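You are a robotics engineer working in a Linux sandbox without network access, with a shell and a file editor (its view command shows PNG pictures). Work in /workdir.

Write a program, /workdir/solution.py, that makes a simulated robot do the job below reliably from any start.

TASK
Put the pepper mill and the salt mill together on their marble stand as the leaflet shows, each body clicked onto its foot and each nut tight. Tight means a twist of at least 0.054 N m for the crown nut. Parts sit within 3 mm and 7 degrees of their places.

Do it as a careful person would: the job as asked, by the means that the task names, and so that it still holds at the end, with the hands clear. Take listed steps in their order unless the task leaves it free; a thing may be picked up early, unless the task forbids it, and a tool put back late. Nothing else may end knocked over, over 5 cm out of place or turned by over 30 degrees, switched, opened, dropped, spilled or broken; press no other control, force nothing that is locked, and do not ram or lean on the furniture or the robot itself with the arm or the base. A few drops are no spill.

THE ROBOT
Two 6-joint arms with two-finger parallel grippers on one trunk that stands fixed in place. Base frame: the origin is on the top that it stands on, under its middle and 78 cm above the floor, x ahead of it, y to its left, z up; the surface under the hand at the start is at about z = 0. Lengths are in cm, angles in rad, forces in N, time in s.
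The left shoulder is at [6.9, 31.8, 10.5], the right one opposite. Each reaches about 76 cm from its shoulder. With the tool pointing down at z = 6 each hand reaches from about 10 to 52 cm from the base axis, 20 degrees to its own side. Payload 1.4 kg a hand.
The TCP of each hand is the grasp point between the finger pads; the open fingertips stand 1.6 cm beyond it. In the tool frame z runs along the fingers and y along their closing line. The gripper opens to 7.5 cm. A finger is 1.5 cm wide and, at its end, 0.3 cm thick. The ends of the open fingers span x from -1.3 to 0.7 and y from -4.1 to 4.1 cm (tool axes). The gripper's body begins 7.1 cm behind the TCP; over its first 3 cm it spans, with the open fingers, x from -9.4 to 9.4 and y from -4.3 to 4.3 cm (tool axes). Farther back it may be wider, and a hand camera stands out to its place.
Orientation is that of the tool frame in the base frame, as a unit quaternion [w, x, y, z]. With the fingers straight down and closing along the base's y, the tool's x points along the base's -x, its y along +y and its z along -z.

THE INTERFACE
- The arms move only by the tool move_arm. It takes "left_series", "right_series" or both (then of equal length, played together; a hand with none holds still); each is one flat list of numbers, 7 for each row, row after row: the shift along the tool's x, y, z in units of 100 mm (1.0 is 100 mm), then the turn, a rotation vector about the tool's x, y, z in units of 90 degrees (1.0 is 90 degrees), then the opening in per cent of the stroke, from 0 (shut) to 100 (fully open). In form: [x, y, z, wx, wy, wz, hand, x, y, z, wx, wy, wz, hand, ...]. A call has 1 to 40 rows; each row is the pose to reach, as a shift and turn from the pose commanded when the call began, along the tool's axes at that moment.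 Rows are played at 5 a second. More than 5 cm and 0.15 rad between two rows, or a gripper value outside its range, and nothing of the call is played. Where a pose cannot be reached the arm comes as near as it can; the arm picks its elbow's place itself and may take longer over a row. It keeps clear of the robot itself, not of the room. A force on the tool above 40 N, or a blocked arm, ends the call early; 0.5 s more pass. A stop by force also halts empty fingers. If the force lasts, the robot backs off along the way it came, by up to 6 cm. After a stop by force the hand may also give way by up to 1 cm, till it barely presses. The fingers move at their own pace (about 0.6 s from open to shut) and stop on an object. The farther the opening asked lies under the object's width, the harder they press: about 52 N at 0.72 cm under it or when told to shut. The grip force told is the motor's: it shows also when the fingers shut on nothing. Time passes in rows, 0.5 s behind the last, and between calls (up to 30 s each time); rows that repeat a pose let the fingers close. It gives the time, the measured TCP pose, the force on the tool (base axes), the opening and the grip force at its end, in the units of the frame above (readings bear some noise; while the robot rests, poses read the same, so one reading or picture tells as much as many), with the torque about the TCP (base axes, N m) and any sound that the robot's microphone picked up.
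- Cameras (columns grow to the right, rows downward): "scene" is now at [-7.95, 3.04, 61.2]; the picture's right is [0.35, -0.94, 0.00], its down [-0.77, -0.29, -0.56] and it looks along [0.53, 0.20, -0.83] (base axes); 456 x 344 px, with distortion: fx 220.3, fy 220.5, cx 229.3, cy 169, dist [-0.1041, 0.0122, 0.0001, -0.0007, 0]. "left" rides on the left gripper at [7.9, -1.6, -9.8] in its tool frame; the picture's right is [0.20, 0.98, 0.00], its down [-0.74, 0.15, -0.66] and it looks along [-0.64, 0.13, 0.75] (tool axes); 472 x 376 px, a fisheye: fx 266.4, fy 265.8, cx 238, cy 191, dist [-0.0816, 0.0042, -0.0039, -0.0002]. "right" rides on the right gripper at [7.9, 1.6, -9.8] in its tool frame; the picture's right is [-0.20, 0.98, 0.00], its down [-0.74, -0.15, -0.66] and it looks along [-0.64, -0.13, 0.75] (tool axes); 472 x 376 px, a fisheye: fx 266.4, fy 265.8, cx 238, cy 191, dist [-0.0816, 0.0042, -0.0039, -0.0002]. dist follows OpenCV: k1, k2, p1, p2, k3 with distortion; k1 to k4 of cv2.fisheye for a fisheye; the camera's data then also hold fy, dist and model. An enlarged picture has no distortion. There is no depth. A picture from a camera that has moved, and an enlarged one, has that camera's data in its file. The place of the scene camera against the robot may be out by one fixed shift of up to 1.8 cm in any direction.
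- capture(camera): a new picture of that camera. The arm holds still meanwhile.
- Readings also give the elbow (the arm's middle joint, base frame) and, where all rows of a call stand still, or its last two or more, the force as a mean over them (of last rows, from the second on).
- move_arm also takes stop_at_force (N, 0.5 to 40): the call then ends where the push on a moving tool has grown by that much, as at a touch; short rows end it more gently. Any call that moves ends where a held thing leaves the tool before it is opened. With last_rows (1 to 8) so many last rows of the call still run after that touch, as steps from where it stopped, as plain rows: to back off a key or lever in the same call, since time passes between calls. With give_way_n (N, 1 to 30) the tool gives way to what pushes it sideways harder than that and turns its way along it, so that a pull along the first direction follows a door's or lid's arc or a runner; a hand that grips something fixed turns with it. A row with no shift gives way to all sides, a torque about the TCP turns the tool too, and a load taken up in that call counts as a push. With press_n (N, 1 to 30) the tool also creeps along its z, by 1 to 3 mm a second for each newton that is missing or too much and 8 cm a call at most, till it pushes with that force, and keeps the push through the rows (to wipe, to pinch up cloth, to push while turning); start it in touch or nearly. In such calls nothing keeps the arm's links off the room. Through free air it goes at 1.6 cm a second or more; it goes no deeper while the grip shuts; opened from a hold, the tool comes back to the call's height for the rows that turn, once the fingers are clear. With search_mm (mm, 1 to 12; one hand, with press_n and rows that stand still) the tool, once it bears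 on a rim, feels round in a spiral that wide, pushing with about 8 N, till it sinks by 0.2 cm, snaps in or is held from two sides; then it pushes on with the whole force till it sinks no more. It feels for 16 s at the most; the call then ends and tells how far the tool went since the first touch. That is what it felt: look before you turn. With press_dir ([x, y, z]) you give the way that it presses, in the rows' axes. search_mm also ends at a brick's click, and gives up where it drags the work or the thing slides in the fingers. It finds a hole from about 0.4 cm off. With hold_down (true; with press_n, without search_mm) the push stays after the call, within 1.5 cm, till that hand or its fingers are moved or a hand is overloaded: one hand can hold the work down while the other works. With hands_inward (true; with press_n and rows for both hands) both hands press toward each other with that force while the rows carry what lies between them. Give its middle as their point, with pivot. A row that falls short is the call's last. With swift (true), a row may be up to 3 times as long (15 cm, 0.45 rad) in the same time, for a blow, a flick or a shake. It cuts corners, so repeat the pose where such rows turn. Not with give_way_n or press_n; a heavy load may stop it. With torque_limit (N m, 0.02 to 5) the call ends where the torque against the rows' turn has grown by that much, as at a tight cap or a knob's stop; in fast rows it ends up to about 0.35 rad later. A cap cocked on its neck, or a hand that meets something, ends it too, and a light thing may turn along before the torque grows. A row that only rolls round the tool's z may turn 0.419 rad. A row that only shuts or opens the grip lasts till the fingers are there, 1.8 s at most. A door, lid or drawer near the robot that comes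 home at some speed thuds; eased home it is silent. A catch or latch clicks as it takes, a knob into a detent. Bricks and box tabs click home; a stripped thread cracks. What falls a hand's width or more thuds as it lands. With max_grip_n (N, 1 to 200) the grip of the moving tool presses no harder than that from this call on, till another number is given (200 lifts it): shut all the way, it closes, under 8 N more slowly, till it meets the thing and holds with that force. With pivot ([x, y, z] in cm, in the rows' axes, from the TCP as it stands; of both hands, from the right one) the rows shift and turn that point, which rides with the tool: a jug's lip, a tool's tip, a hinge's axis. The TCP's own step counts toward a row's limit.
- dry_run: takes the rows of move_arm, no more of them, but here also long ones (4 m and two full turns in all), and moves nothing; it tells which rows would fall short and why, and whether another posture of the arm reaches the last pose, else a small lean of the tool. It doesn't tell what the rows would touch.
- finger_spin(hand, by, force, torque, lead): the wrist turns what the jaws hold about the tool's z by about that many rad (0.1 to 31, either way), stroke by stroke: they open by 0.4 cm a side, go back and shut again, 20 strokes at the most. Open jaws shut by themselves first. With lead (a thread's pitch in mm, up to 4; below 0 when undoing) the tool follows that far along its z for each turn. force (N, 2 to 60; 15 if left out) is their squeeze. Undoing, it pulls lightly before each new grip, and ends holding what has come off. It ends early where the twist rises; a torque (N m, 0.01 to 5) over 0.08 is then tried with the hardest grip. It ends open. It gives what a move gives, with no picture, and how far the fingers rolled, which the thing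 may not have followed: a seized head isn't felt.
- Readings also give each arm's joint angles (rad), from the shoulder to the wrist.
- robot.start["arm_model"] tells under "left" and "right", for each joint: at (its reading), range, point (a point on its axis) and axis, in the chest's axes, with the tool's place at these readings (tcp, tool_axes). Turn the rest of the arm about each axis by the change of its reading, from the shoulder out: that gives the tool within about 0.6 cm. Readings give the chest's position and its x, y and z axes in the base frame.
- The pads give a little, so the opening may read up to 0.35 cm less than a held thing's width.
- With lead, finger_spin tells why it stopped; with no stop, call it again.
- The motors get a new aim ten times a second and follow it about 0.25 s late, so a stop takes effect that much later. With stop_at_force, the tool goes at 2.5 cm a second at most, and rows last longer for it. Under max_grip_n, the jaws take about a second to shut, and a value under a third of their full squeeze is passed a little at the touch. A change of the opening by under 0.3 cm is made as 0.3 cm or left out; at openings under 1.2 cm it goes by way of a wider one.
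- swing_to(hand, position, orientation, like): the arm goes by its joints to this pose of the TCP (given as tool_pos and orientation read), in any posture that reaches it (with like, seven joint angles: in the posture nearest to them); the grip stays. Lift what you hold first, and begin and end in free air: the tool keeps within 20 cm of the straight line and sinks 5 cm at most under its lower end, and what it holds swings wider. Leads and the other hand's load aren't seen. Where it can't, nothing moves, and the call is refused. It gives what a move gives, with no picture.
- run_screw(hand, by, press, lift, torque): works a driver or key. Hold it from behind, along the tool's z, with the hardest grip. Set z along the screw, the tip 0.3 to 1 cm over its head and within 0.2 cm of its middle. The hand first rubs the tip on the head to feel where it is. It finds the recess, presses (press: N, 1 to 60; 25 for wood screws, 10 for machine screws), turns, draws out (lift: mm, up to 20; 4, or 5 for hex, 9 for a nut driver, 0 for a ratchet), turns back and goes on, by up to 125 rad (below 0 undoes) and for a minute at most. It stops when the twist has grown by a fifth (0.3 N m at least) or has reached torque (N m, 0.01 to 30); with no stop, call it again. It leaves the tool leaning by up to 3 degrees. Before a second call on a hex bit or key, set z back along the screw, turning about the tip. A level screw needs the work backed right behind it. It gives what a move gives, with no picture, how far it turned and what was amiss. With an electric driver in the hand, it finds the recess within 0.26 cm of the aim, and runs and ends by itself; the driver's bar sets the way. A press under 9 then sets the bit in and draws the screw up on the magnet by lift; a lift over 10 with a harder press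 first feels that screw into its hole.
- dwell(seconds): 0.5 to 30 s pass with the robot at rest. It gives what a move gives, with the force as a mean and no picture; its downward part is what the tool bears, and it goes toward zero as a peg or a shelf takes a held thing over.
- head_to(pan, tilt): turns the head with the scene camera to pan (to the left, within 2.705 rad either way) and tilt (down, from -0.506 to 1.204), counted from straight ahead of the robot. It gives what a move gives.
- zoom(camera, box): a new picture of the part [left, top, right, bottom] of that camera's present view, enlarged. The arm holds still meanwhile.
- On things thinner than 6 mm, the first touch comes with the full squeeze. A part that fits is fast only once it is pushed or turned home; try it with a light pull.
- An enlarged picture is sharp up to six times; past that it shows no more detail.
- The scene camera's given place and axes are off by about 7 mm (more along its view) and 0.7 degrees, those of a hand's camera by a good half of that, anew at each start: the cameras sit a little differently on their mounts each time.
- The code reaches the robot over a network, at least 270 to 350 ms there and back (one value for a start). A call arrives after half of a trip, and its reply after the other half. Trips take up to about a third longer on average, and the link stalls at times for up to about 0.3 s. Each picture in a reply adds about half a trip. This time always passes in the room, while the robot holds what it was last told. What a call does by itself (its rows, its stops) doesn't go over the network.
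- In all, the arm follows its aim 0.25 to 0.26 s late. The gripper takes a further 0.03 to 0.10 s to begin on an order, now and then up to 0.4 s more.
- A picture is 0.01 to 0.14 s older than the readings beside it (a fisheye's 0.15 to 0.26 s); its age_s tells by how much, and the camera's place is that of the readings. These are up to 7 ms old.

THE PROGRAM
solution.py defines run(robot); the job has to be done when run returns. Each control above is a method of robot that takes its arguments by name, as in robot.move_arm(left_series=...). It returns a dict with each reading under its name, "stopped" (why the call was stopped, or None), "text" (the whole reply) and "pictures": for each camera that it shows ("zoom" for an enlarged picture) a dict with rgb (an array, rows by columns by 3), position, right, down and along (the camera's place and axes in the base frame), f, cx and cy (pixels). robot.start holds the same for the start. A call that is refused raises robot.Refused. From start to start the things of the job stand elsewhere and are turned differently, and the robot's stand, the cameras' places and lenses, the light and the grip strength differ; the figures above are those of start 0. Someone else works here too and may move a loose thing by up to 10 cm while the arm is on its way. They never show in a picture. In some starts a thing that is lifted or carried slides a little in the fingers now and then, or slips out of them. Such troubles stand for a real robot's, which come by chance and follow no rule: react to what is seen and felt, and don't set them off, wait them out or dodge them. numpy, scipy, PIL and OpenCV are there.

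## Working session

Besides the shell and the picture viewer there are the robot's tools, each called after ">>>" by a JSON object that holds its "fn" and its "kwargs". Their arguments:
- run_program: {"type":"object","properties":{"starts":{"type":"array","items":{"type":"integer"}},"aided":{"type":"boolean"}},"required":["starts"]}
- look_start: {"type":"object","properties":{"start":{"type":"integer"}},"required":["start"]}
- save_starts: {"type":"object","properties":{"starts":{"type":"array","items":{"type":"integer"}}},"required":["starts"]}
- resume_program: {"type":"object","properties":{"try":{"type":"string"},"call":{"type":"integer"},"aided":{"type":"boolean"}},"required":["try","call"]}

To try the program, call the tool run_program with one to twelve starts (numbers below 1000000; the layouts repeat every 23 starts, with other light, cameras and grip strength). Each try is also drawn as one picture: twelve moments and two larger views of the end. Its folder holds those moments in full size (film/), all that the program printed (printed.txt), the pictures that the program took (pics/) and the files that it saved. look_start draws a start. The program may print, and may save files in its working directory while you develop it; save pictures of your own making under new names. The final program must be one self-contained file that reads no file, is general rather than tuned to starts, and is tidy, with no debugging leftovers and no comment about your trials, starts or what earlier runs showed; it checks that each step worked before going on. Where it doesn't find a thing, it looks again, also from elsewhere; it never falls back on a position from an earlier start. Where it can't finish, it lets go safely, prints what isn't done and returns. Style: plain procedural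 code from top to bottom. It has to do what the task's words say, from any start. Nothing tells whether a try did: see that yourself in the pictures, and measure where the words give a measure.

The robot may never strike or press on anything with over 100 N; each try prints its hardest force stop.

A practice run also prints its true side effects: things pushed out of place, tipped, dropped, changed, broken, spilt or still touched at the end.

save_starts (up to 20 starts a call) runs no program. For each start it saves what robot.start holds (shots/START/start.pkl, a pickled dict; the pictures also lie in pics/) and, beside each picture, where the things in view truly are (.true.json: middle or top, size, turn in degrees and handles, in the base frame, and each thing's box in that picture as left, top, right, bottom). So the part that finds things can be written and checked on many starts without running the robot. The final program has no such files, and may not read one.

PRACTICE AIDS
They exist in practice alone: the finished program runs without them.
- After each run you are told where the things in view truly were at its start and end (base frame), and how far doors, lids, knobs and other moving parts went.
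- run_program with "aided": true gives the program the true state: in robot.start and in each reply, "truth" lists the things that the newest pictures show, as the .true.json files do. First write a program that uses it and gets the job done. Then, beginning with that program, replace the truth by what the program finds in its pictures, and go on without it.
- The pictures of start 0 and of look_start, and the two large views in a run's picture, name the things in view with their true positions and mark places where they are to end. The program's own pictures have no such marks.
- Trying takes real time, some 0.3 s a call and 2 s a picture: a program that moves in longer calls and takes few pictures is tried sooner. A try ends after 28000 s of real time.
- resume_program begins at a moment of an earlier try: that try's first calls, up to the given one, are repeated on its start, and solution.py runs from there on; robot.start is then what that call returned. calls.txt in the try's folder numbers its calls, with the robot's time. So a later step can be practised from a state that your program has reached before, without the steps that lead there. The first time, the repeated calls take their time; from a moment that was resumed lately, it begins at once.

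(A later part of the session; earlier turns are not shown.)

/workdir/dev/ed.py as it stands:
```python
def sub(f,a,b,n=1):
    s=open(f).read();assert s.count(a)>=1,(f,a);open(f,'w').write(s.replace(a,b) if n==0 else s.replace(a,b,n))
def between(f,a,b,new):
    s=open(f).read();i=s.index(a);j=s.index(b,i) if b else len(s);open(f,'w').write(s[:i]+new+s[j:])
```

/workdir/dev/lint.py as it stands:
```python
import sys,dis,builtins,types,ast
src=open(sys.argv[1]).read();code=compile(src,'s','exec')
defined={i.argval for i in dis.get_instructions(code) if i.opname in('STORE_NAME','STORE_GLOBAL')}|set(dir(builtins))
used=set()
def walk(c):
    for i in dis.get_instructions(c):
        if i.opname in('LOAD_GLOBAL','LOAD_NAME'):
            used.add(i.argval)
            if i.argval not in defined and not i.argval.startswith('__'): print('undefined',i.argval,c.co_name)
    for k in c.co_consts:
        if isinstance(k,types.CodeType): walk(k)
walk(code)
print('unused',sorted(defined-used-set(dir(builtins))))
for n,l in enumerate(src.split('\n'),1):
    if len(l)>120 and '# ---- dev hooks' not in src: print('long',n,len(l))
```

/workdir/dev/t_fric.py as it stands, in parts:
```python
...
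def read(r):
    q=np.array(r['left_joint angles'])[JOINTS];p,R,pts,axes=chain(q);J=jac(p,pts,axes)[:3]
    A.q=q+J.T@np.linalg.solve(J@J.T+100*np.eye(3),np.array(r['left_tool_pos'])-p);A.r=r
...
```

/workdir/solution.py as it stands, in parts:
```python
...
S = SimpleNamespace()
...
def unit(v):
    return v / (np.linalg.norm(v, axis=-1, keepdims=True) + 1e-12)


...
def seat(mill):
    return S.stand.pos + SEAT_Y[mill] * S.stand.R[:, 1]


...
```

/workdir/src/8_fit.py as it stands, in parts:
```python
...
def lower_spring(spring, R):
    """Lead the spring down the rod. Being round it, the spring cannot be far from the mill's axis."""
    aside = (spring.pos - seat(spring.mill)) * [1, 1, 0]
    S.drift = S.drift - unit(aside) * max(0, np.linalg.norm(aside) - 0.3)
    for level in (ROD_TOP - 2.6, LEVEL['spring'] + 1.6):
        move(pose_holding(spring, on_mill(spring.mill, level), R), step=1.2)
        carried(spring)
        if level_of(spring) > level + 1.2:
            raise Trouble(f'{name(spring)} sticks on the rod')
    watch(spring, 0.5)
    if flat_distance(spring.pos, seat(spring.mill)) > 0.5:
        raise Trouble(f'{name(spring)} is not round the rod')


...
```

View /workdir/dev/a.png

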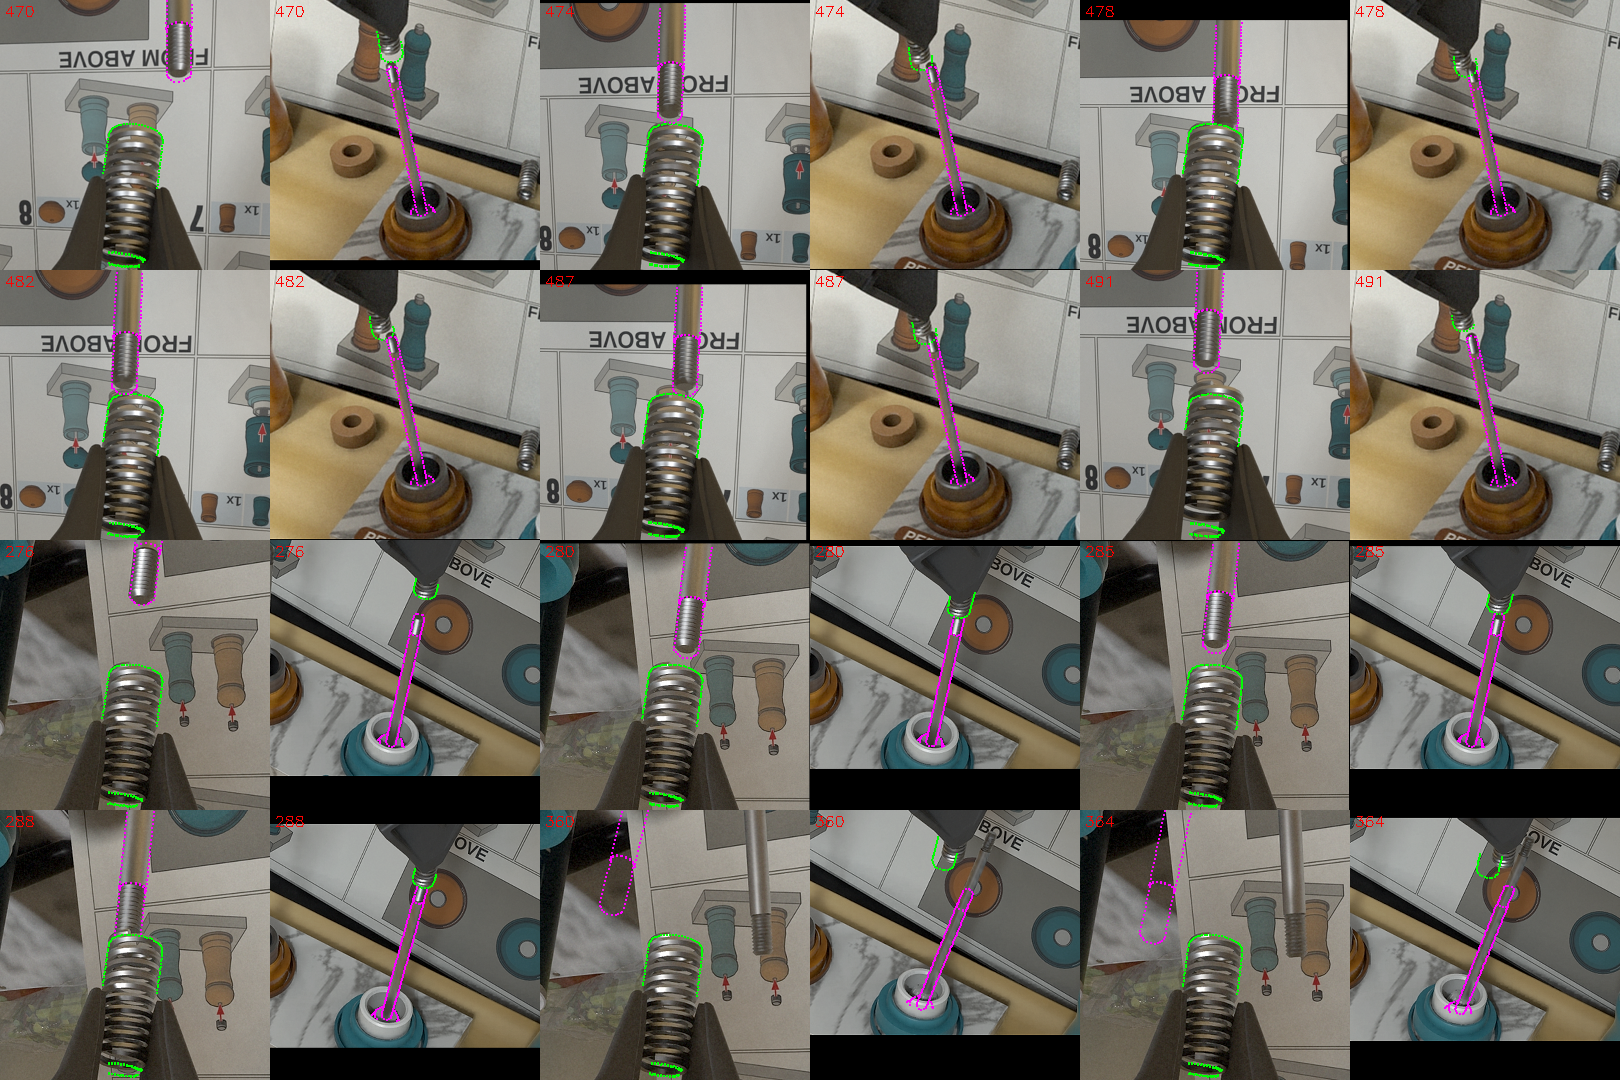

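```bash
cd /workdir; python3 - <<'E'
exec(open('dev/ed.py').read())
f='src/8_fit.py'
sub(f,'''    """Lead the spring down the rod. Being round it, the spring cannot be far from the mill's axis."""
    aside = (spring.pos - seat(spring.mill)) * [1, 1, 0]
    S.drift = S.drift - unit(aside) * max(0, np.linalg.norm(aside) - 0.3)
''','''    """Lead the spring down the rod, a short way first, so that the hand does not bear on it if it sticks."""
''')
E
cat src/*.py > solution.py; python3 dev/lint.py solution.py; diff <(cat old/src_031/*.py) solution.py; cd dev; export OMP_NUM_THREADS=1;  SET="" MAXN=6 SHOW=25 timeout 500 python3 ev_watch.py 026,030,032 new ring,head,body | cut -c1-200
```

```text
unused ['run']
1539a1540,1542
>             across = hand.R @ S.mount.R[1]
>             aside = (on_axis(guess, GRIP[part.kind].h) - hand.pos) @ across + S.mount.pos[1]
>             guess.pos = guess.pos - aside * across
1551,1553c1554,1560
<     shift = best_shift([hand], fixed + [S.stand], others + [part], reach + 0.2, ray_axes(hand, part.pos))[0]
<     hand.pos = hand.pos - shift
<     supposed = copy(part, pos=part.pos - shift * held, held=held)
---
>     def align_hand():
>         shift = best_shift([hand], fixed + [S.stand], others + [part], reach + 0.2, ray_axes(hand, part.pos))[0]
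>         hand.pos = hand.pos - shift
>         return copy(part, pos=part.pos - shift * held, held=held)
> 
>     as_read = hand.pos, hand.R
>     supposed = align_hand()
1557,1558c1564,1569
<             find_lean(cams, rod, others + [first], 0.1)
<             fit(first, reach)
---
>             # The rod may lean, and then it has misled the hand camera.
>             hand.pos, hand.R = as_read
>             suppose_at(rod, LEVEL['shaft'])
>             find_lean(cams, rod, others + [part], 0.1)
>             supposed = align_hand()
>             first = fit(copy(supposed), reach)
1560c1571,1572
<     if first.support < 0.86:
---
>     # Close to the rod too little of a spring is seen to judge whether it has swivelled.
>     if first.support < 0.86 and not (centred and reach < 0.7):
1565c1577
<     if S.stand.support < 0.45 or part.support < (0.78 if part.kind == 'shaft' else 0.55):
---
>     if S.stand.support < 0.45 or part.support < (0.78 if part.kind == 'shaft' else 0.45 if centred else 0.55):
1633a1646
>     passed = level - depth * (1 if part.kind == 'spring' else 0.55)
1646c1659
<             if level_of(part) < level - 0.55 * depth and not astray:
---
>             if level_of(part) < passed and not astray:
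1656,1659c1669,1674
<     """Lead the spring down the rod. Being round it, the spring cannot be far from the mill's axis."""
<     aside = (spring.pos - seat(spring.mill)) * [1, 1, 0]
<     S.drift = S.drift - unit(aside) * max(0, np.linalg.norm(aside) - 0.3)
<     move(pose_holding(spring, on_mill(spring.mill, LEVEL['spring'] + 1.6), R), step=1.2)
---
>     """Lead the spring down the rod, a short way first, so that the hand does not bear on it if it sticks."""
>     for level in (ROD_TOP - 2.6, LEVEL['spring'] + 1.6):
>         move(pose_holding(spring, on_mill(spring.mill, level), R), step=1.2)
>         carried(spring)
>         if level_of(spring) > level + 1.2:
>             raise Trouble(f'{name(spring)} sticks on the rod')
ring 189 bad 0 mean [ 0.   -0.01 -0.01] std [0.05 0.04 0.04] support [0.74 0.83 0.88 0.91] score [0.43 0.56 0.64 0.68]
head 168 bad 1 mean [0.01 0.03 0.01] std [0.06 0.05 0.06] support [0.77 0.83 0.88 0.9 ] score [0.43 0.49 0.54 0.58]
     58 360 [-0.28 -0.01 -0.16] lean 3 3 s 0.81 0.55 held 8.9
body 145 bad 3 mean [-0.01  0.    0.01] std [0.05 0.04 0.05] support [0.81 0.83 0.88 0.91] score [0.43 0.48 0.55 0.6 ]
     55 282 [-0.57 -0.53 -0.64] lean 1 0 s 0.77 0.46 held 15.2
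     55 285 [ 0.37  0.15 -0.33] lean 2 0 s 0.77 0.52 held 3.0
     71 316 [ 0.61  0.39 -0.66] lean 1 1 s 0.78 0.51 held 15.0
200
```

```bash
cd /workdir/dev; export OMP_NUM_THREADS=1; SET="exec(open('/workdir/old/src_031/8_fit.py').read())" MAXN=6 SHOW=25 timeout 500 python3 ev_watch.py 026,030,032 new body | cut -c1-200; for s in 55 71; do grep -A8 "install .* body" ../runs/026_start$s/trace.txt | grep -E "watch|install" | cut -c1-220; done
```

```text
body 145 bad 3 mean [-0.01  0.    0.01] std [0.05 0.04 0.05] support [0.81 0.83 0.88 0.91] score [0.43 0.48 0.55 0.6 ]
     55 282 [-0.57 -0.53 -0.64] lean 1 0 s 0.77 0.46 held 15.2
     55 285 [ 0.37  0.15 -0.33] lean 2 0 s 0.77 0.52 held 3.0
     71 316 [ 0.61  0.39 -0.66] lean 1 1 s 0.78 0.51 held 15.0
64
[272 610s] #### install pepper body
[282 636s] watch body d [-0.48 -0.41 -0.58] L 15.14 off [ 0.19 -0.18] lean [ 0.6 -0.6] tip [0.06 0.05] s 0.78 0.46 [1.0, 0.9] | E[-0.56 -0.52 -0.66] y-141 t0 L15.8
[285 645s] watch body d [0.84 0.44 0.24] L 2.98 off [0.62 0.53] lean [2.2 0.1] tip  s 0.74 0.53 [0.8, 0.8] | E[ 0.37  0.15 -0.32] y-142 t0 L3.3
[302 675s] #### install salt body
[313 704s] watch body d [ 0.07 -0.19  0.02] L 15.47 off [ 0.01 -0.21] lean [ 1.5 -0.1] tip [ 0.03 -0.05] s 0.92 0.65 [1.0, 0.9] | E[ 0.02 -0.02 -0.03] y-101 t1 L15.5
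[316 711s] watch body d [-0.11 -0.04 -0.01] L 2.67 off [-0.26  0.06] lean [ 0.9 -0.4] tip  s 0.88 0.61 [0.9, 0.4] | E[ 0.01  0.03 -0.03] y-100 t1 L2.6
[277 607s] #### install pepper body
[288 637s] watch body d [0.17 0.21 0.08] L 15.64 off [-0.09  0.08] lean [ 0.5 -0.1] tip [-0.07 -0.01] s 0.9 0.71 [1.0, 0.9] | E[-0.06  0.07  0.04] y-140 t1 L15.5
[291 643s] watch body d [-0.06 -0.2  -0.08] L 2.7 off [-0.28 -0.18] lean [0.6 0.6] tip  s 0.89 0.56 [0.9, 0.7] | E[-0.04  0.06  0.1 ] y-139 t1 L2.6
[305 664s] #### install salt body
[316 693s] watch body d [ 0.82  0.19 -0.56] L 15.03 off [0.76 0.16] lean [0.9 0.3] tip [-0.06 -0.02] s 0.76 0.58 [1.0, 0.8] | E[ 0.62  0.4  -0.67] y-93 t1 L15.6
[319 704s] watch body d [-0.68 -0.27  0.53] L 3.4 off [-0.88 -0.32] lean [ 0.2 -0.7] tip  s 0.92 0.54 [0.9, 0.7] | E[-0.06  0.02 -0.  ] y-92 t1 L3.3
```

```bash
cd /workdir/dev; export OMP_NUM_THREADS=1; timeout 300 python3 mock.py 0v 2>&1 | tail -8 | cut -c1-200
```

```text
 sspring  turn    0 tilt 36 gap 2.4 z16 | fit  -28 room 0.42 gap 2.8 z24 
 pbody    turn    0 tilt 32 gap 2.1 z21 | fit  -21 room 0.15 gap 3.4 z26 
 sbody    turn   24 tilt 32 gap 2.5 z30 | fit   -8 room 0.26 gap 2.2 z26 
 phead    turn  -36 tilt 25 gap 3.9 z30 | fit  -21 room 0.17 gap 3.0 z23 
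 shead    turn  -48 tilt 25 gap 4.5 z27 | fit  -28 room 0.21 gap 2.5 z24 
 pnut     turn  -60 tilt 24 gap 2.5 z26 | fit  -21 room 0.17 gap 4.8 z23 ft 44 ft -44 
 snut     turn  -48 tilt 24 gap 5.7 z23 | fit  -28 room 0.21 gap 4.9 z25 ft 44 ft -44 z25
   sim 724 calls 163 cpu 20
```

```bash
cd /workdir; cat src/*.py > solution.py; python3 -m py_compile solution.py; mkdir -p old/src_033; cp src/*.py old/src_033/
```

```text
(no output)
```

>>> {"fn": "save_starts", "kwargs": {"starts": [82,83,84,85,86,87,88,89,90,91,92,93,94,95,122,127]}}

```text
shots/82: start.pkl, pics/000_scene.true.json, pics/000_right.true.json, pics/000_left.true.json
shots/83: start.pkl, pics/000_scene.true.json, pics/000_right.true.json, pics/000_left.true.json
shots/84: start.pkl, pics/000_scene.true.json, pics/000_right.true.json, pics/000_left.true.json
shots/85: start.pkl, pics/000_scene.true.json, pics/000_right.true.json, pics/000_left.true.json
shots/86: start.pkl, pics/000_scene.true.json, pics/000_right.true.json, pics/000_left.true.json
start 87: the simulator could not run this start; take another
shots/88: start.pkl, pics/000_scene.true.json, pics/000_right.true.json, pics/000_left.true.json
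shots/89: start.pkl, pics/000_scene.true.json, pics/000_right.true.json, pics/000_left.true.json
shots/90: start.pkl, pics/000_scene.true.json, pics/000_right.true.json, pics/000_left.true.json
shots/91: start.pkl, pics/000_scene.true.json, pics/000_right.true.json, pics/000_left.true.json
start 92: the simulator could not run this start; take another
start 93: the simulator could not run this start; take another
shots/94: start.pkl, pics/000_scene.true.json, pics/000_right.true.json, pics/000_left.true.json
shots/95: start.pkl, pics/000_scene.true.json, pics/000_right.true.json, pics/000_left.true.json
shots/122: start.pkl, pics/000_scene.true.json, pics/000_right.true.json, pics/000_left.true.json
shots/127: start.pkl, pics/000_scene.true.json, pics/000_right.true.json, pics/000_left.true.json
```

>>> {"fn": "run_program", "kwargs": {"starts": [82,83,84,85,86,88,89,90,91,94,122,127]}}

```text
start 82: the program ran to its end; ended at 1235 s after 480 calls; force stops 0; side effects: none; picture: runs/034_start82/film.png
truly, at the start (base frame, cm): pepper mill foot middle [35.0, 46.2, 4.6], turned -90.0 degrees; silver cone shaft middle [44.5, 38.8, 10.6], turned -92.0 degrees; silver burr ring middle [26.0, 54.7, 4.9], turned -90.0 degrees; mill spring middle [28.5, 48.7, 5.0], turned -90.0 degrees; pepper mill head middle [43.5, 54.4, 5.3], turned -90.0 degrees; salt mill foot middle [26.5, 10.7, 4.6], turned -90.0 degrees; white cone shaft middle [35.7, 10.0, 10.6], turned -90.0 degrees; white burr ring middle [26.5, 19.7, 4.9], turned -90.0 degrees; mill spring middle [28.5, 43.2, 5.0], turned -90.0 degrees; salt mill head middle [35.0, 54.4, 5.3], turned -90.0 degrees; pepper mill body middle [43.5, 46.2, 7.7], turned -90.0 degrees; crown nut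 middle [23.3, 48.7, 4.4], turned -90.0 degrees; salt mill body middle [43.5, 10.0, 7.7], turned -90.0 degrees; crown nut middle [23.3, 43.2, 4.4], turned -90.0 degrees; butter wrapper middle [38.0, -26.1, 3.1], its own corners [[36.8, -24.0, 3.0], [35.9, -27.3, 3.1], [39.1, -28.2, 3.1], [40.0, -24.9, 3.0]], 100% lying open; small glass bowl middle [38.1, -25.9, 2.1], turned -90.0 degrees
truly, at the end (base frame, cm): pepper mill foot middle [39.5, 30.1, 6.6], turned -101.0 degrees; silver cone shaft middle [39.5, 30.0, 11.8], turned -94.0 degrees; silver burr ring middle [39.5, 30.0, 7.3], turned 129.0 degrees; mill spring middle [39.4, 20.5, 8.9], turned -168.0 degrees; pepper mill head middle [39.5, 30.1, 16.2], turned -99.0 degrees; salt mill foot middle [39.5, 20.4, 6.6], turned -120.0 degrees; mill spring middle [39.5, 30.0, 8.9], turned -162.0 degrees; salt mill head middle [39.5, 20.4, 16.2], turned 144.0 degrees; pepper mill body middle [39.5, 30.1, 11.0], turned -120.0 degrees; crown nut middle [39.5, 30.1, 18.6], turned -99.0 degrees; salt mill body middle [39.5, 20.4, 11.0], turned -102.0 degrees; crown nut middle [39.5, 20.4, 18.6], turned -132.0 degrees; butter wrapper middle [38.0, -26.1, 3.1], its own corners [[36.8, -24.0, 3.0], [35.9, -27.3, 3.1], [39.1, -28.2, 3.1], [40.0, -24.9, 3.0]], 100% lying open; small glass bowl middle [38.1, -25.9, 2.1], turned -90.0 degrees; butter piece middle [38.0, -26.3, 1.8]; potato piece middle [43.9, -36.0, 2.3], turned -92.0 degrees
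The twist on the pepper nut reads 0.12 N m.
The twist on the salt nut reads 0.20 N m.
Both mills are assembled.

start 83: the program ran to its end; ended at 1427 s after 556 calls; force stops 0; side effects: none; picture: runs/034_start83/film.png
truly, at the start (base frame, cm): pepper mill foot middle [35.0, 51.2, 4.6], turned -90.0 degrees; silver cone shaft middle [44.5, 43.8, 10.6], turned -88.0 degrees; silver burr ring middle [26.0, 59.7, 4.9], turned -90.0 degrees; mill spring middle [28.5, 53.7, 5.0], turned -90.0 degrees; pepper mill head middle [43.5, 59.4, 5.3], turned -90.0 degrees; salt mill foot middle [26.5, 15.7, 4.6], turned -90.0 degrees; white cone shaft middle [35.7, 15.0, 10.6], turned -90.0 degrees; white burr ring middle [26.5, 24.7, 4.9], turned -90.0 degrees; mill spring middle [28.5, 48.2, 5.0], turned -90.0 degrees; salt mill head middle [35.0, 59.4, 5.3], turned -90.0 degrees; pepper mill body middle [43.5, 51.2, 7.7], turned -90.0 degrees; crown nut middle [23.3, 53.7, 4.4], turned -90.0 degrees; salt mill body middle [43.5, 15.0, 7.7], turned -90.0 degrees; crown nut middle [23.3, 48.2, 4.4], turned -90.0 degrees; potato piece middle [40.7, -33.4, 3.4], turned -87.0 degrees; potato piece middle [45.7, -33.1, 3.7], turned -82.0 degrees
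truly, at the end (base frame, cm): pepper mill foot middle [39.5, 35.1, 6.6], turned -112.0 degrees; silver cone shaft middle [39.5, 35.0, 11.8], turned -94.0 degrees; silver burr ring middle [39.5, 35.1, 7.3], turned 133.0 degrees; mill spring middle [39.5, 35.0, 8.9], turned 167.0 degrees; pepper mill head middle [39.5, 35.1, 16.2], turned -109.0 degrees; salt mill foot middle [39.5, 25.4, 6.6], turned -94.0 degrees; white burr ring middle [39.5, 25.4, 7.3], turned -31.0 degrees; mill spring middle [39.5, 25.5, 8.9], turned -164.0 degrees; salt mill head middle [39.5, 25.5, 16.2], turned 166.0 degrees; pepper mill body middle [39.5, 35.1, 11.0], turned -152.0 degrees; crown nut middle [39.5, 35.0, 18.6], turned 176.0 degrees; salt mill body middle [39.5, 25.4, 11.0], turned -101.0 degrees; crown nut middle [39.5, 25.4, 18.6], turned -122.0 degrees; potato piece middle [40.7, -33.4, 3.4], turned -87.0 degrees; potato piece middle [45.7, -33.1, 3.7], turned -82.0 degrees; potato piece middle [43.9, -31.0, 2.3], turned -92.0 degrees
the salt foot is not where it was; trying again
the salt head has slipped out of the fingers; trying again
The twist on the pepper nut reads 0.12 N m.
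The twist on the salt nut reads 0.20 N m.
Both mills are assembled.

start 84: the program ran to its end; ended at 1323 s after 510 calls; force stops 0; side effects: none; picture: runs/034_start84/film.png
truly, at the start (base frame, cm): pepper mill foot middle [30.0, 46.2, 4.6], turned -90.0 degrees; silver cone shaft middle [39.5, 40.6, 10.7], turned -87.0 degrees; silver burr ring middle [21.0, 54.7, 4.9], turned -90.0 degrees; mill spring middle [23.5, 48.7, 5.0], turned -90.0 degrees; pepper mill head middle [38.5, 54.4, 5.3], turned -90.0 degrees; salt mill foot middle [21.5, 10.7, 4.6], turned -90.0 degrees; white cone shaft middle [30.7, 10.0, 10.6], turned -90.0 degrees; white burr ring middle [21.5, 19.7, 4.9], turned -90.0 degrees; mill spring middle [23.5, 43.2, 5.0], turned -90.0 degrees; salt mill head middle [30.0, 54.4, 5.3], turned -90.0 degrees; pepper mill body middle [38.5, 46.2, 7.7], turned -90.0 degrees; crown nut middle [18.3, 48.7, 4.4], turned -90.0 degrees; salt mill body middle [38.5, 10.0, 7.7], turned -90.0 degrees; crown nut middle [18.3, 43.2, 4.4], turned -90.0 degrees; pepper mill head middle [50.8, -29.0, 16.0], turned to -0.0 degrees (shut 0.0, open 360.0); small glass bowl middle [42.1, -26.6, 2.1], turned -90.0 degrees
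truly, at the end (base frame, cm): pepper mill foot middle [34.5, 30.1, 6.6], turned -106.0 degrees; silver cone shaft middle [34.5, 30.1, 11.8], turned 175.0 degrees; silver burr ring middle [34.6, 30.0, 7.3], turned 122.0 degrees; mill spring middle [34.5, 30.0, 8.9], turned 172.0 degrees; pepper mill head middle [34.5, 30.1, 16.2], turned -117.0 degrees; salt mill foot middle [34.6, 20.5, 6.6], turned -32.0 degrees; mill spring middle [34.5, 20.5, 8.9], turned 154.0 degrees; salt mill head middle [34.5, 20.5, 16.2], turned 134.0 degrees; pepper mill body middle [34.5, 30.1, 11.0], turned -147.0 degrees; crown nut middle [34.5, 30.1, 18.6], turned -108.0 degrees; salt mill body middle [34.6, 20.5, 11.0], turned -92.0 degrees; crown nut middle [34.5, 20.5, 18.6], turned 137.0 degrees; pepper mill head middle [50.8, -29.0, 16.0], turned to -0.0 degrees (shut 0.0, open 360.0); small glass bowl middle [42.1, -26.6, 2.1], turned -90.0 degrees; butter wrapper middle [33.0, -26.1, 3.1], its own corners [[31.8, -24.0, 3.0], [30.9, -27.3, 3.1], [34.1, -28.2, 3.1], [35.0, -24.9, 3.0]], 100% lying open; potato piece middle [41.9, -35.8, 2.5], turned -91.0 degrees
truly, parts that move: pepper mill head turns from 0 (shut) to 360 (open) degrees: -0 at the start, -0 to -0 on the way, -0 at the end
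the salt head is not where it was; trying again
The twist on the pepper nut reads 0.22 N m.
The twist on the salt nut reads 0.19 N m.
Both mills are assembled.

start 85: the program ran to its end; ended at 1290 s after 501 calls; force stops 0; side effects: none; picture: runs/034_start85/film.png
truly, at the start (base frame, cm): pepper mill foot middle [35.0, 51.2, 4.6], turned -90.0 degrees; silver cone shaft middle [44.5, 43.8, 10.6], turned -90.0 degrees; silver burr ring middle [26.0, 59.7, 4.9], turned -90.0 degrees; mill spring middle [28.5, 53.7, 5.0], turned -90.0 degrees; pepper mill head middle [43.5, 59.4, 5.3], turned -90.0 degrees; salt mill foot middle [26.5, 15.7, 4.6], turned -90.0 degrees; white cone shaft middle [35.7, 15.0, 10.6], turned -90.0 degrees; white burr ring middle [26.5, 24.7, 4.9], turned -90.0 degrees; mill spring middle [28.5, 48.2, 5.0], turned -90.0 degrees; salt mill head middle [35.0, 59.4, 5.3], turned -90.0 degrees; pepper mill body middle [43.5, 51.2, 7.7], turned -90.0 degrees; crown nut middle [23.3, 53.7, 4.4], turned -90.0 degrees; salt mill body middle [43.5, 15.0, 7.7], turned -90.0 degrees; crown nut middle [23.3, 48.2, 4.4], turned -90.0 degrees; potato piece middle [40.7, -33.4, 3.4], turned -87.0 degrees; potato piece middle [45.7, -33.1, 3.7], turned -82.0 degrees
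truly, at the end (base frame, cm): pepper mill foot middle [39.5, 35.1, 6.6], turned -113.0 degrees; silver cone shaft middle [39.5, 35.1, 11.8], turned -93.0 degrees; silver burr ring middle [39.5, 35.1, 7.3], turned 119.0 degrees; pepper mill head middle [39.4, 35.2, 16.2], turned -108.0 degrees; salt mill foot middle [39.5, 25.6, 6.6], turned -118.0 degrees; white cone shaft middle [39.5, 25.5, 11.8], turned -93.0 degrees; white burr ring middle [39.5, 25.5, 7.3], turned -31.0 degrees; mill spring middle [39.5, 25.5, 8.9], turned -155.0 degrees; salt mill head middle [39.5, 25.7, 16.2], turned 172.0 degrees; pepper mill body middle [39.5, 35.1, 11.0], turned -141.0 degrees; crown nut middle [39.5, 25.6, 18.6], turned -107.0 degrees; salt mill body middle [39.5, 25.6, 11.0], turned -100.0 degrees; crown nut middle [39.4, 35.1, 18.6], turned -116.0 degrees; potato piece middle [40.7, -33.4, 3.4], turned -87.0 degrees; potato piece middle [45.7, -33.1, 3.7], turned -82.0 degrees; potato piece middle [43.9, -31.0, 2.3], turned -92.0 degrees
The twist on the pepper nut reads 0.12 N m.
The twist on the salt nut reads 0.12 N m.
Both mills are assembled.

start 86: the program ran to its end; ended at 1337 s after 506 calls; force stops 0; side effects: none; picture: runs/034_start86/film.png
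truly, at the start (base frame, cm): pepper mill foot middle [35.0, 46.2, 4.6], turned -90.0 degrees; silver cone shaft middle [44.5, 38.8, 10.6], turned -88.0 degrees; silver burr ring middle [26.0, 54.7, 4.9], turned -90.0 degrees; mill spring middle [28.5, 48.7, 5.0], turned -90.0 degrees; pepper mill head middle [43.5, 54.4, 5.3], turned -90.0 degrees; salt mill foot middle [26.5, 10.7, 4.6], turned -90.0 degrees; white cone shaft middle [35.7, 10.0, 10.6], turned -90.0 degrees; white burr ring middle [26.5, 19.7, 4.9], turned -90.0 degrees; mill spring middle [28.5, 43.2, 5.0], turned -90.0 degrees; salt mill head middle [35.0, 54.4, 5.3], turned -90.0 degrees; pepper mill body middle [43.5, 46.2, 7.7], turned -90.0 degrees; crown nut middle [23.3, 48.7, 4.4], turned -90.0 degrees; salt mill body middle [43.5, 10.0, 7.7], turned -90.0 degrees; crown nut middle [23.3, 43.2, 4.4], turned -90.0 degrees; butter wrapper middle [38.0, -26.1, 3.1], its own corners [[36.8, -24.0, 3.0], [35.9, -27.3, 3.1], [39.1, -28.2, 3.1], [40.0, -24.9, 3.0]], 100% lying open; small glass bowl middle [38.1, -25.9, 2.1], turned -90.0 degrees
truly, at the end (base frame, cm): pepper mill foot middle [39.6, 30.0, 6.6], turned -111.0 degrees; silver cone shaft middle [39.5, 30.0, 11.8], turned -94.0 degrees; silver burr ring middle [39.6, 30.0, 7.3], turned 117.0 degrees; mill spring middle [39.6, 20.5, 8.9], turned -174.0 degrees; pepper mill head middle [39.5, 30.1, 16.2], turned -121.0 degrees; salt mill foot middle [39.5, 20.4, 6.6], turned -119.0 degrees; mill spring middle [39.6, 30.1, 8.9], turned -179.0 degrees; salt mill head middle [39.5, 20.5, 16.2], turned 151.0 degrees; pepper mill body middle [39.6, 30.0, 11.0], turned -157.0 degrees; crown nut middle [39.5, 30.0, 18.6], turned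 -112.0 degrees; salt mill body middle [39.5, 20.4, 11.0], turned -102.0 degrees; crown nut middle [39.5, 20.4, 18.6], turned -134.0 degrees; butter wrapper middle [38.0, -26.1, 3.1], its own corners [[36.8, -24.0, 3.0], [35.9, -27.3, 3.1], [39.1, -28.2, 3.1], [40.0, -24.9, 3.0]], 100% lying open; small glass bowl middle [38.1, -25.9, 2.1], turned -90.0 degrees; butter piece middle [38.0, -26.3, 1.8]; potato piece middle [43.9, -36.0, 2.3], turned -92.0 degrees
The twist on the pepper nut reads 0.17 N m.
The twist on the salt nut reads 0.21 N m.
Both mills are assembled.

start 88: the program ran to its end; ended at 1282 s after 491 calls; force stops 0; side effects: none; picture: runs/034_start88/film.png
truly, at the start (base frame, cm): pepper mill foot middle [30.0, 46.2, 4.6], turned -90.0 degrees; silver cone shaft middle [39.5, 38.9, 10.6], turned -91.0 degrees; silver burr ring middle [21.0, 54.7, 4.9], turned -90.0 degrees; mill spring middle [23.5, 48.7, 5.0], turned -90.0 degrees; pepper mill head middle [38.5, 54.4, 5.3], turned -90.0 degrees; salt mill foot middle [21.5, 10.7, 4.6], turned -90.0 degrees; white cone shaft middle [30.7, 10.0, 10.6], turned -90.0 degrees; white burr ring middle [21.5, 19.7, 4.9], turned -90.0 degrees; mill spring middle [23.5, 43.2, 5.0], turned -90.0 degrees; salt mill head middle [30.0, 54.4, 5.3], turned -90.0 degrees; pepper mill body middle [38.5, 46.2, 7.7], turned -90.0 degrees; crown nut middle [18.3, 48.7, 4.4], turned -90.0 degrees; salt mill body middle [38.5, 10.0, 7.7], turned -90.0 degrees; crown nut middle [18.3, 43.2, 4.4], turned -90.0 degrees; small glass bowl middle [42.1, -26.6, 2.1], turned -90.0 degrees; pepper mill head middle [50.8, -29.0, 16.0], turned to 0.0 degrees (shut 0.0, open 360.0)
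truly, at the end (base frame, cm): pepper mill foot middle [34.5, 30.1, 6.6], turned -110.0 degrees; silver cone shaft middle [34.5, 30.0, 11.8], turned -95.0 degrees; silver burr ring middle [34.5, 30.0, 7.3], turned 120.0 degrees; mill spring middle [34.6, 30.1, 8.9], turned 176.0 degrees; pepper mill head middle [34.5, 30.1, 16.2], turned -97.0 degrees; salt mill foot middle [34.5, 20.4, 6.6], turned -123.0 degrees; white cone shaft middle [34.5, 20.4, 11.8], turned -96.0 degrees; white burr ring middle [34.5, 20.4, 7.3], turned -33.0 degrees; mill spring middle [34.4, 20.4, 8.9], turned 150.0 degrees; salt mill head middle [34.5, 20.5, 16.2], turned 158.0 degrees; pepper mill body middle [34.5, 30.1, 11.0], turned -149.0 degrees; crown nut middle [34.5, 20.4, 18.6], turned -123.0 degrees; salt mill body middle [34.5, 20.4, 11.0], turned -90.0 degrees; crown nut middle [34.5, 30.1, 18.6], turned -118.0 degrees; small glass bowl middle [42.1, -26.6, 2.1], turned -90.0 degrees; pepper mill head middle [50.8, -29.0, 16.0], turned to 0.0 degrees (shut 0.0, open 360.0)
truly, parts that move: pepper mill head turns from 0 (shut) to 360 (open) degrees: 0 at the start, 0 to 0 on the way, 0 at the end
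The twist on the pepper nut reads 0.22 N m.
The twist on the salt nut reads 0.15 N m.
Both mills are assembled.

start 89: the program ran to its end; ended at 1542 s after 689 calls; force stops 0; side effects: none; picture: runs/034_start89/film.png
truly, at the start (base frame, cm): pepper mill foot middle [35.0, 51.2, 4.6], turned -90.0 degrees; silver cone shaft middle [44.5, 43.8, 10.6], turned -84.0 degrees; silver burr ring middle [26.0, 59.7, 4.9], turned -90.0 degrees; mill spring middle [28.5, 53.7, 5.0], turned -90.0 degrees; pepper mill head middle [43.5, 59.4, 5.3], turned -90.0 degrees; salt mill foot middle [26.5, 15.7, 4.6], turned -90.0 degrees; white cone shaft middle [35.7, 15.0, 10.6], turned -90.0 degrees; white burr ring middle [26.5, 24.7, 4.9], turned -90.0 degrees; mill spring middle [28.5, 48.2, 5.0], turned -90.0 degrees; salt mill head middle [35.0, 59.4, 5.3], turned -90.0 degrees; pepper mill body middle [43.5, 51.2, 7.7], turned -90.0 degrees; crown nut middle [23.3, 53.7, 4.4], turned -90.0 degrees; salt mill body middle [43.5, 15.0, 7.7], turned -90.0 degrees; crown nut middle [23.3, 48.2, 4.4], turned -90.0 degrees; potato piece middle [40.7, -33.4, 3.4], turned -87.0 degrees; potato piece middle [45.7, -33.1, 3.7], turned -82.0 degrees
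truly, at the end (base frame, cm): pepper mill foot middle [39.6, 35.0, 6.6], turned -114.0 degrees; silver cone shaft middle [39.6, 35.0, 11.8], turned -94.0 degrees; silver burr ring middle [39.6, 35.0, 7.3], turned 136.0 degrees; pepper mill head middle [39.6, 35.1, 16.2], turned -111.0 degrees; salt mill foot middle [39.5, 25.4, 6.6], turned -107.0 degrees; white cone shaft middle [39.5, 25.4, 11.8], turned -95.0 degrees; white burr ring middle [39.5, 25.4, 7.3], turned -43.0 degrees; mill spring middle [39.5, 25.4, 8.9], turned -162.0 degrees; salt mill head middle [39.5, 25.5, 16.2], turned -118.0 degrees; pepper mill body middle [39.6, 35.0, 11.0], turned -141.0 degrees; crown nut middle [39.6, 35.0, 18.6], turned 179.0 degrees; salt mill body middle [39.5, 25.4, 11.0], turned -103.0 degrees; crown nut middle [39.5, 25.4, 18.6], turned -121.0 degrees; potato piece middle [40.7, -33.4, 3.4], turned -87.0 degrees; potato piece middle [45.7, -33.1, 3.7], turned -82.0 degrees; potato piece middle [43.9, -31.0, 2.3], turned -92.0 degrees
the pepper ring does not go in; trying again
The twist on the pepper nut reads 0.18 N m.
The twist on the salt nut reads 0.19 N m.
Both mills are assembled.

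start 90: the program ran to its end; ended at 1321 s after 492 calls; force stops 0; side effects: none; picture: runs/034_start90/film.png
truly, at the start (base frame, cm): pepper mill foot middle [30.0, 41.2, 4.6], turned -90.0 degrees; silver cone shaft middle [39.5, 33.8, 10.6], turned -90.0 degrees; silver burr ring middle [21.0, 49.7, 4.9], turned -90.0 degrees; mill spring middle [23.5, 43.7, 5.0], turned -90.0 degrees; pepper mill head middle [38.5, 49.4, 5.3], turned -90.0 degrees; salt mill foot middle [21.5, 5.7, 4.6], turned -90.0 degrees; white cone shaft middle [30.7, 5.0, 10.6], turned -90.0 degrees; white burr ring middle [21.5, 14.7, 4.9], turned -90.0 degrees; mill spring middle [23.5, 38.2, 5.0], turned -90.0 degrees; salt mill head middle [30.0, 49.4, 5.3], turned -90.0 degrees; pepper mill body middle [38.5, 41.2, 7.7], turned -90.0 degrees; crown nut middle [18.3, 43.7, 4.4], turned -90.0 degrees; salt mill body middle [38.5, 5.0, 7.7], turned -90.0 degrees; crown nut middle [18.3, 38.2, 4.4], turned -90.0 degrees; tub lid middle [40.6, -14.4, 5.2], turned -104.0 degrees; small glass bowl middle [42.3, -22.7, 2.1], turned -90.0 degrees
truly, at the end (base frame, cm): pepper mill foot middle [34.6, 25.1, 6.6], turned -119.0 degrees; silver cone shaft middle [34.6, 25.1, 11.8], turned -94.0 degrees; silver burr ring middle [34.6, 25.1, 7.3], turned 113.0 degrees; mill spring middle [34.6, 25.2, 8.9], turned 165.0 degrees; pepper mill head middle [34.6, 25.2, 16.2], turned -113.0 degrees; salt mill foot middle [34.5, 15.5, 6.6], turned -34.0 degrees; mill spring middle [34.6, 15.5, 8.9], turned 153.0 degrees; salt mill head middle [34.6, 15.6, 16.2], turned 155.0 degrees; pepper mill body middle [34.6, 25.1, 11.0], turned -113.0 degrees; crown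 nut middle [34.6, 25.2, 18.6], turned -112.0 degrees; salt mill body middle [34.5, 15.5, 11.0], turned -145.0 degrees; crown nut middle [34.6, 15.5, 18.6], turned 126.0 degrees; tub lid middle [40.6, -14.4, 5.2], turned -104.0 degrees; small glass bowl middle [42.3, -22.7, 2.1], turned -90.0 degrees; cream cheese dollop middle [42.3, -22.7, 1.1]; small glass bowl middle [33.3, -21.9, 2.1], turned -90.0 degrees
The twist on the pepper nut reads 0.16 N m.
The twist on the salt nut reads 0.14 N m.
Both mills are assembled.

start 91: the program ran to its end; ended at 1312 s after 492 calls; force stops 0; side effects: none; picture: runs/034_start91/film.png
truly, at the start (base frame, cm): pepper mill foot middle [30.0, 51.2, 4.6], turned -90.0 degrees; silver cone shaft middle [39.5, 43.8, 10.6], turned -90.0 degrees; silver burr ring middle [21.0, 59.7, 4.9], turned -90.0 degrees; mill spring middle [23.5, 53.7, 5.0], turned -90.0 degrees; pepper mill head middle [38.5, 59.4, 5.3], turned -90.0 degrees; salt mill foot middle [21.5, 15.7, 4.6], turned -90.0 degrees; white cone shaft middle [30.7, 15.0, 10.6], turned -90.0 degrees; white burr ring middle [21.5, 24.7, 4.9], turned -90.0 degrees; mill spring middle [23.5, 48.2, 5.0], turned -90.0 degrees; salt mill head middle [30.0, 59.4, 5.3], turned -90.0 degrees; pepper mill body middle [38.5, 51.2, 7.7], turned -90.0 degrees; crown nut middle [18.3, 53.7, 4.4], turned -90.0 degrees; salt mill body middle [38.5, 15.0, 7.7], turned -90.0 degrees; crown nut middle [18.3, 48.2, 4.4], turned -90.0 degrees; small glass bowl middle [42.1, -21.6, 2.1], turned -90.0 degrees; butter wrapper middle [33.0, -21.1, 3.1], its own corners [[31.8, -19.0, 3.0], [30.9, -22.3, 3.1], [34.1, -23.2, 3.1], [35.0, -19.9, 3.0]], 100% lying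 open
truly, at the end (base frame, cm): pepper mill foot middle [34.5, 35.0, 6.6], turned -101.0 degrees; silver cone shaft middle [34.5, 35.0, 11.8], turned -96.0 degrees; silver burr ring middle [34.5, 35.0, 7.3], turned 128.0 degrees; mill spring middle [34.4, 35.0, 8.9], turned 178.0 degrees; pepper mill head middle [34.5, 35.1, 16.2], turned -124.0 degrees; salt mill foot middle [34.4, 25.4, 6.6], turned -112.0 degrees; mill spring middle [34.4, 25.5, 8.9], turned 174.0 degrees; salt mill head middle [34.5, 25.5, 16.2], turned 160.0 degrees; pepper mill body middle [34.5, 35.0, 11.0], turned -125.0 degrees; crown nut middle [34.5, 25.4, 18.6], turned 160.0 degrees; salt mill body middle [34.4, 25.4, 11.0], turned -98.0 degrees; crown nut middle [34.5, 35.0, 18.6], turned -125.0 degrees; butter wrapper middle [33.0, -21.1, 3.1], its own corners [[31.8, -19.0, 3.0], [30.9, -22.3, 3.1], [34.1, -23.2, 3.1], [35.0, -19.9, 3.0]], 100% lying open; small glass bowl middle [42.1, -21.6, 2.1], turned -90.0 degrees; small glass bowl middle [33.1, -20.9, 2.1], turned -90.0 degrees; butter piece middle [33.0, -21.3, 1.8]
The twist on the pepper nut reads 0.10 N m.
The twist on the salt nut reads 0.14 N m.
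Both mills are assembled.

start 94: the program ran to its end; ended at 1328 s after 515 calls; force stops 0; side effects: none; picture: runs/034_start94/film.png
truly, at the start (base frame, cm): pepper mill foot middle [30.0, 56.2, 4.6], turned -90.0 degrees; silver cone shaft middle [39.5, 48.8, 10.6], turned -90.0 degrees; silver burr ring middle [21.0, 64.7, 4.9], turned -90.0 degrees; pepper mill head middle [38.5, 64.4, 5.3], turned -90.0 degrees; salt mill foot middle [21.5, 20.7, 4.6], turned -90.0 degrees; white cone shaft middle [30.7, 20.0, 10.6], turned -90.0 degrees; white burr ring middle [21.5, 29.7, 4.9], turned -90.0 degrees; mill spring middle [23.5, 53.2, 5.0], turned -90.0 degrees; salt mill head middle [30.0, 64.4, 5.3], turned -90.0 degrees; pepper mill body middle [38.5, 56.2, 7.7], turned -90.0 degrees; crown nut middle [18.3, 58.7, 4.4], turned -90.0 degrees; salt mill body middle [38.5, 20.0, 7.7], turned -90.0 degrees; crown nut middle [18.3, 53.2, 4.4], turned -90.0 degrees; potato piece middle [40.7, -28.1, 3.7], turned -82.0 degrees; potato piece middle [41.1, -32.0, 3.9], turned -90.0 degrees; potato piece middle [38.3, -32.7, 3.3], turned -90.0 degrees
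truly, at the end (base frame, cm): pepper mill foot middle [34.5, 40.1, 6.6], turned -109.0 degrees; silver cone shaft middle [34.5, 40.0, 11.8], turned -95.0 degrees; pepper mill head middle [34.5, 40.1, 16.2], turned -96.0 degrees; salt mill foot middle [34.5, 30.5, 6.6], turned -16.0 degrees; white cone shaft middle [34.5, 30.5, 11.8], turned -93.0 degrees; salt mill head middle [34.5, 30.5, 16.2], turned 153.0 degrees; pepper mill body middle [34.5, 40.1, 11.0], turned -126.0 degrees; crown nut middle [34.5, 30.5, 18.6], turned 179.0 degrees; salt mill body middle [34.5, 30.5, 11.0], turned -93.0 degrees; potato piece middle [40.7, -28.1, 3.7], turned -82.0 degrees; potato piece middle [41.1, -32.0, 3.9], turned -90.0 degrees; potato piece middle [38.3, -32.7, 3.3], turned -90.0 degrees; wooden bowl middle [36.8, -32.9, 4.2], turned -90.0 degrees; potato piece middle [35.7, -28.4, 3.4], turned -87.0 degrees; potato piece middle [37.2, -30.7, 2.9], turned -97.0 degrees; potato piece middle [41.9, -25.8, 2.5], turned -91.0 degrees
The twist on the pepper nut reads 0.14 N m.
The twist on the salt nut reads 0.15 N m.
Both mills are assembled.

start 122: the program ran to its end; ended at 1372 s after 526 calls; force stops 0; side effects: none; picture: runs/034_start122/film.png
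truly, at the start (base frame, cm): pepper mill foot middle [30.0, 46.2, 4.6], turned -90.0 degrees; silver cone shaft middle [39.5, 38.8, 10.6], turned -88.0 degrees; silver burr ring middle [21.0, 54.7, 4.9], turned -90.0 degrees; mill spring middle [23.5, 48.7, 5.0], turned -90.0 degrees; pepper mill head middle [38.5, 54.4, 5.3], turned -90.0 degrees; salt mill foot middle [21.5, 10.7, 4.6], turned -90.0 degrees; white cone shaft middle [30.7, 10.0, 10.6], turned -90.0 degrees; white burr ring middle [21.5, 19.7, 4.9], turned -90.0 degrees; mill spring middle [23.5, 43.2, 5.0], turned -90.0 degrees; salt mill head middle [30.0, 54.4, 5.3], turned -90.0 degrees; pepper mill body middle [38.5, 46.2, 7.7], turned -90.0 degrees; crown nut middle [18.3, 48.7, 4.4], turned -90.0 degrees; salt mill body middle [38.5, 10.0, 7.7], turned -90.0 degrees; crown nut middle [18.3, 43.2, 4.4], turned -90.0 degrees; pepper mill head middle [50.8, -29.0, 16.0], turned to -0.0 degrees (shut 0.0, open 360.0); small glass bowl middle [42.1, -26.6, 2.1], turned -90.0 degrees
truly, at the end (base frame, cm): pepper mill foot middle [34.5, 30.0, 6.6], turned -108.0 degrees; silver cone shaft middle [34.6, 30.0, 11.8], turned -95.0 degrees; silver burr ring middle [34.6, 30.0, 7.3], turned 130.0 degrees; mill spring middle [34.5, 30.0, 8.9], turned 174.0 degrees; pepper mill head middle [34.5, 30.1, 16.2], turned -109.0 degrees; salt mill foot middle [34.6, 20.4, 6.6], turned -114.0 degrees; mill spring middle [34.5, 20.4, 8.9], turned 165.0 degrees; salt mill head middle [34.6, 20.5, 16.2], turned 164.0 degrees; pepper mill body middle [34.5, 30.0, 11.0], turned -177.0 degrees; crown nut middle [34.6, 30.0, 18.6], turned -103.0 degrees; salt mill body middle [34.6, 20.4, 11.0], turned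 -91.0 degrees; crown nut middle [34.5, 20.4, 18.6], turned -125.0 degrees; pepper mill head middle [50.8, -29.0, 16.0], turned to -0.0 degrees (shut 0.0, open 360.0); small glass bowl middle [42.1, -26.6, 2.1], turned -90.0 degrees; butter wrapper middle [33.0, -26.1, 3.1], its own corners [[31.8, -24.0, 3.0], [30.9, -27.3, 3.1], [34.1, -28.2, 3.1], [35.0, -24.9, 3.0]], 100% lying open; potato piece middle [41.9, -35.8, 2.5], turned -91.0 degrees
truly, parts that move: pepper mill head turns from 0 (shut) to 360 (open) degrees: -0 at the start, -0 to -0 on the way, -0 at the end
the pepper body is not where it was; trying again
The twist on the pepper nut reads 0.16 N m.
The twist on the salt nut reads 0.17 N m.
Both mills are assembled.

start 127: the program ran to its end; ended at 1308 s after 500 calls; force stops 0; side effects: none; picture: runs/034_start127/film.png
truly, at the start (base frame, cm): pepper mill foot middle [30.0, 51.2, 4.6], turned -90.0 degrees; silver cone shaft middle [39.5, 43.8, 10.6], turned -88.0 degrees; silver burr ring middle [21.0, 59.7, 4.9], turned -90.0 degrees; mill spring middle [23.5, 53.7, 5.0], turned -90.0 degrees; pepper mill head middle [38.5, 59.4, 5.3], turned -90.0 degrees; salt mill foot middle [21.5, 15.7, 4.6], turned -90.0 degrees; white cone shaft middle [30.7, 15.0, 10.6], turned -90.0 degrees; white burr ring middle [21.5, 24.7, 4.9], turned -90.0 degrees; mill spring middle [23.5, 48.2, 5.0], turned -90.0 degrees; salt mill head middle [30.0, 59.4, 5.3], turned -90.0 degrees; pepper mill body middle [38.5, 51.2, 7.7], turned -90.0 degrees; crown nut middle [18.3, 53.7, 4.4], turned -90.0 degrees; salt mill body middle [38.5, 15.0, 7.7], turned -90.0 degrees; crown nut middle [18.3, 48.2, 4.4], turned -90.0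 degrees; butter wrapper middle [33.0, -21.1, 3.1], its own corners [[31.8, -19.0, 3.0], [30.9, -22.3, 3.1], [34.1, -23.2, 3.1], [35.0, -19.9, 3.0]], 100% lying open; small glass bowl middle [42.1, -21.6, 2.1], turned -90.0 degrees
truly, at the end (base frame, cm): pepper mill foot middle [34.5, 35.1, 6.6], turned -94.0 degrees; silver cone shaft middle [34.5, 35.1, 11.8], turned -95.0 degrees; silver burr ring middle [34.5, 35.1, 7.3], turned 125.0 degrees; mill spring middle [34.5, 35.0, 8.9], turned 175.0 degrees; pepper mill head middle [34.5, 35.1, 16.2], turned -88.0 degrees; salt mill foot middle [34.5, 25.5, 6.6], turned -108.0 degrees; white burr ring middle [34.5, 25.4, 7.3], turned -44.0 degrees; mill spring middle [34.5, 25.5, 8.9], turned 170.0 degrees; salt mill head middle [34.5, 25.6, 16.2], turned 175.0 degrees; pepper mill body middle [34.5, 35.1, 11.0], turned 156.0 degrees; crown nut middle [34.5, 25.5, 18.6], turned 157.0 degrees; salt mill body middle [34.5, 25.5, 11.0], turned -97.0 degrees; crown nut middle [34.5, 35.1, 18.6], turned -114.0 degrees; butter wrapper middle [33.0, -21.1, 3.1], its own corners [[31.8, -19.0, 3.0], [30.9, -22.3, 3.1], [34.1, -23.2, 3.1], [35.0, -19.9, 3.0]], 100% lying open; small glass bowl middle [42.1, -21.6, 2.1], turned -90.0 degrees; small glass bowl middle [33.1, -20.9, 2.1], turned -90.0 degrees
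The twist on the pepper nut reads 0.15 N m.
The twist on the salt nut reads 0.11 N m.
Both mills are assembled.
```

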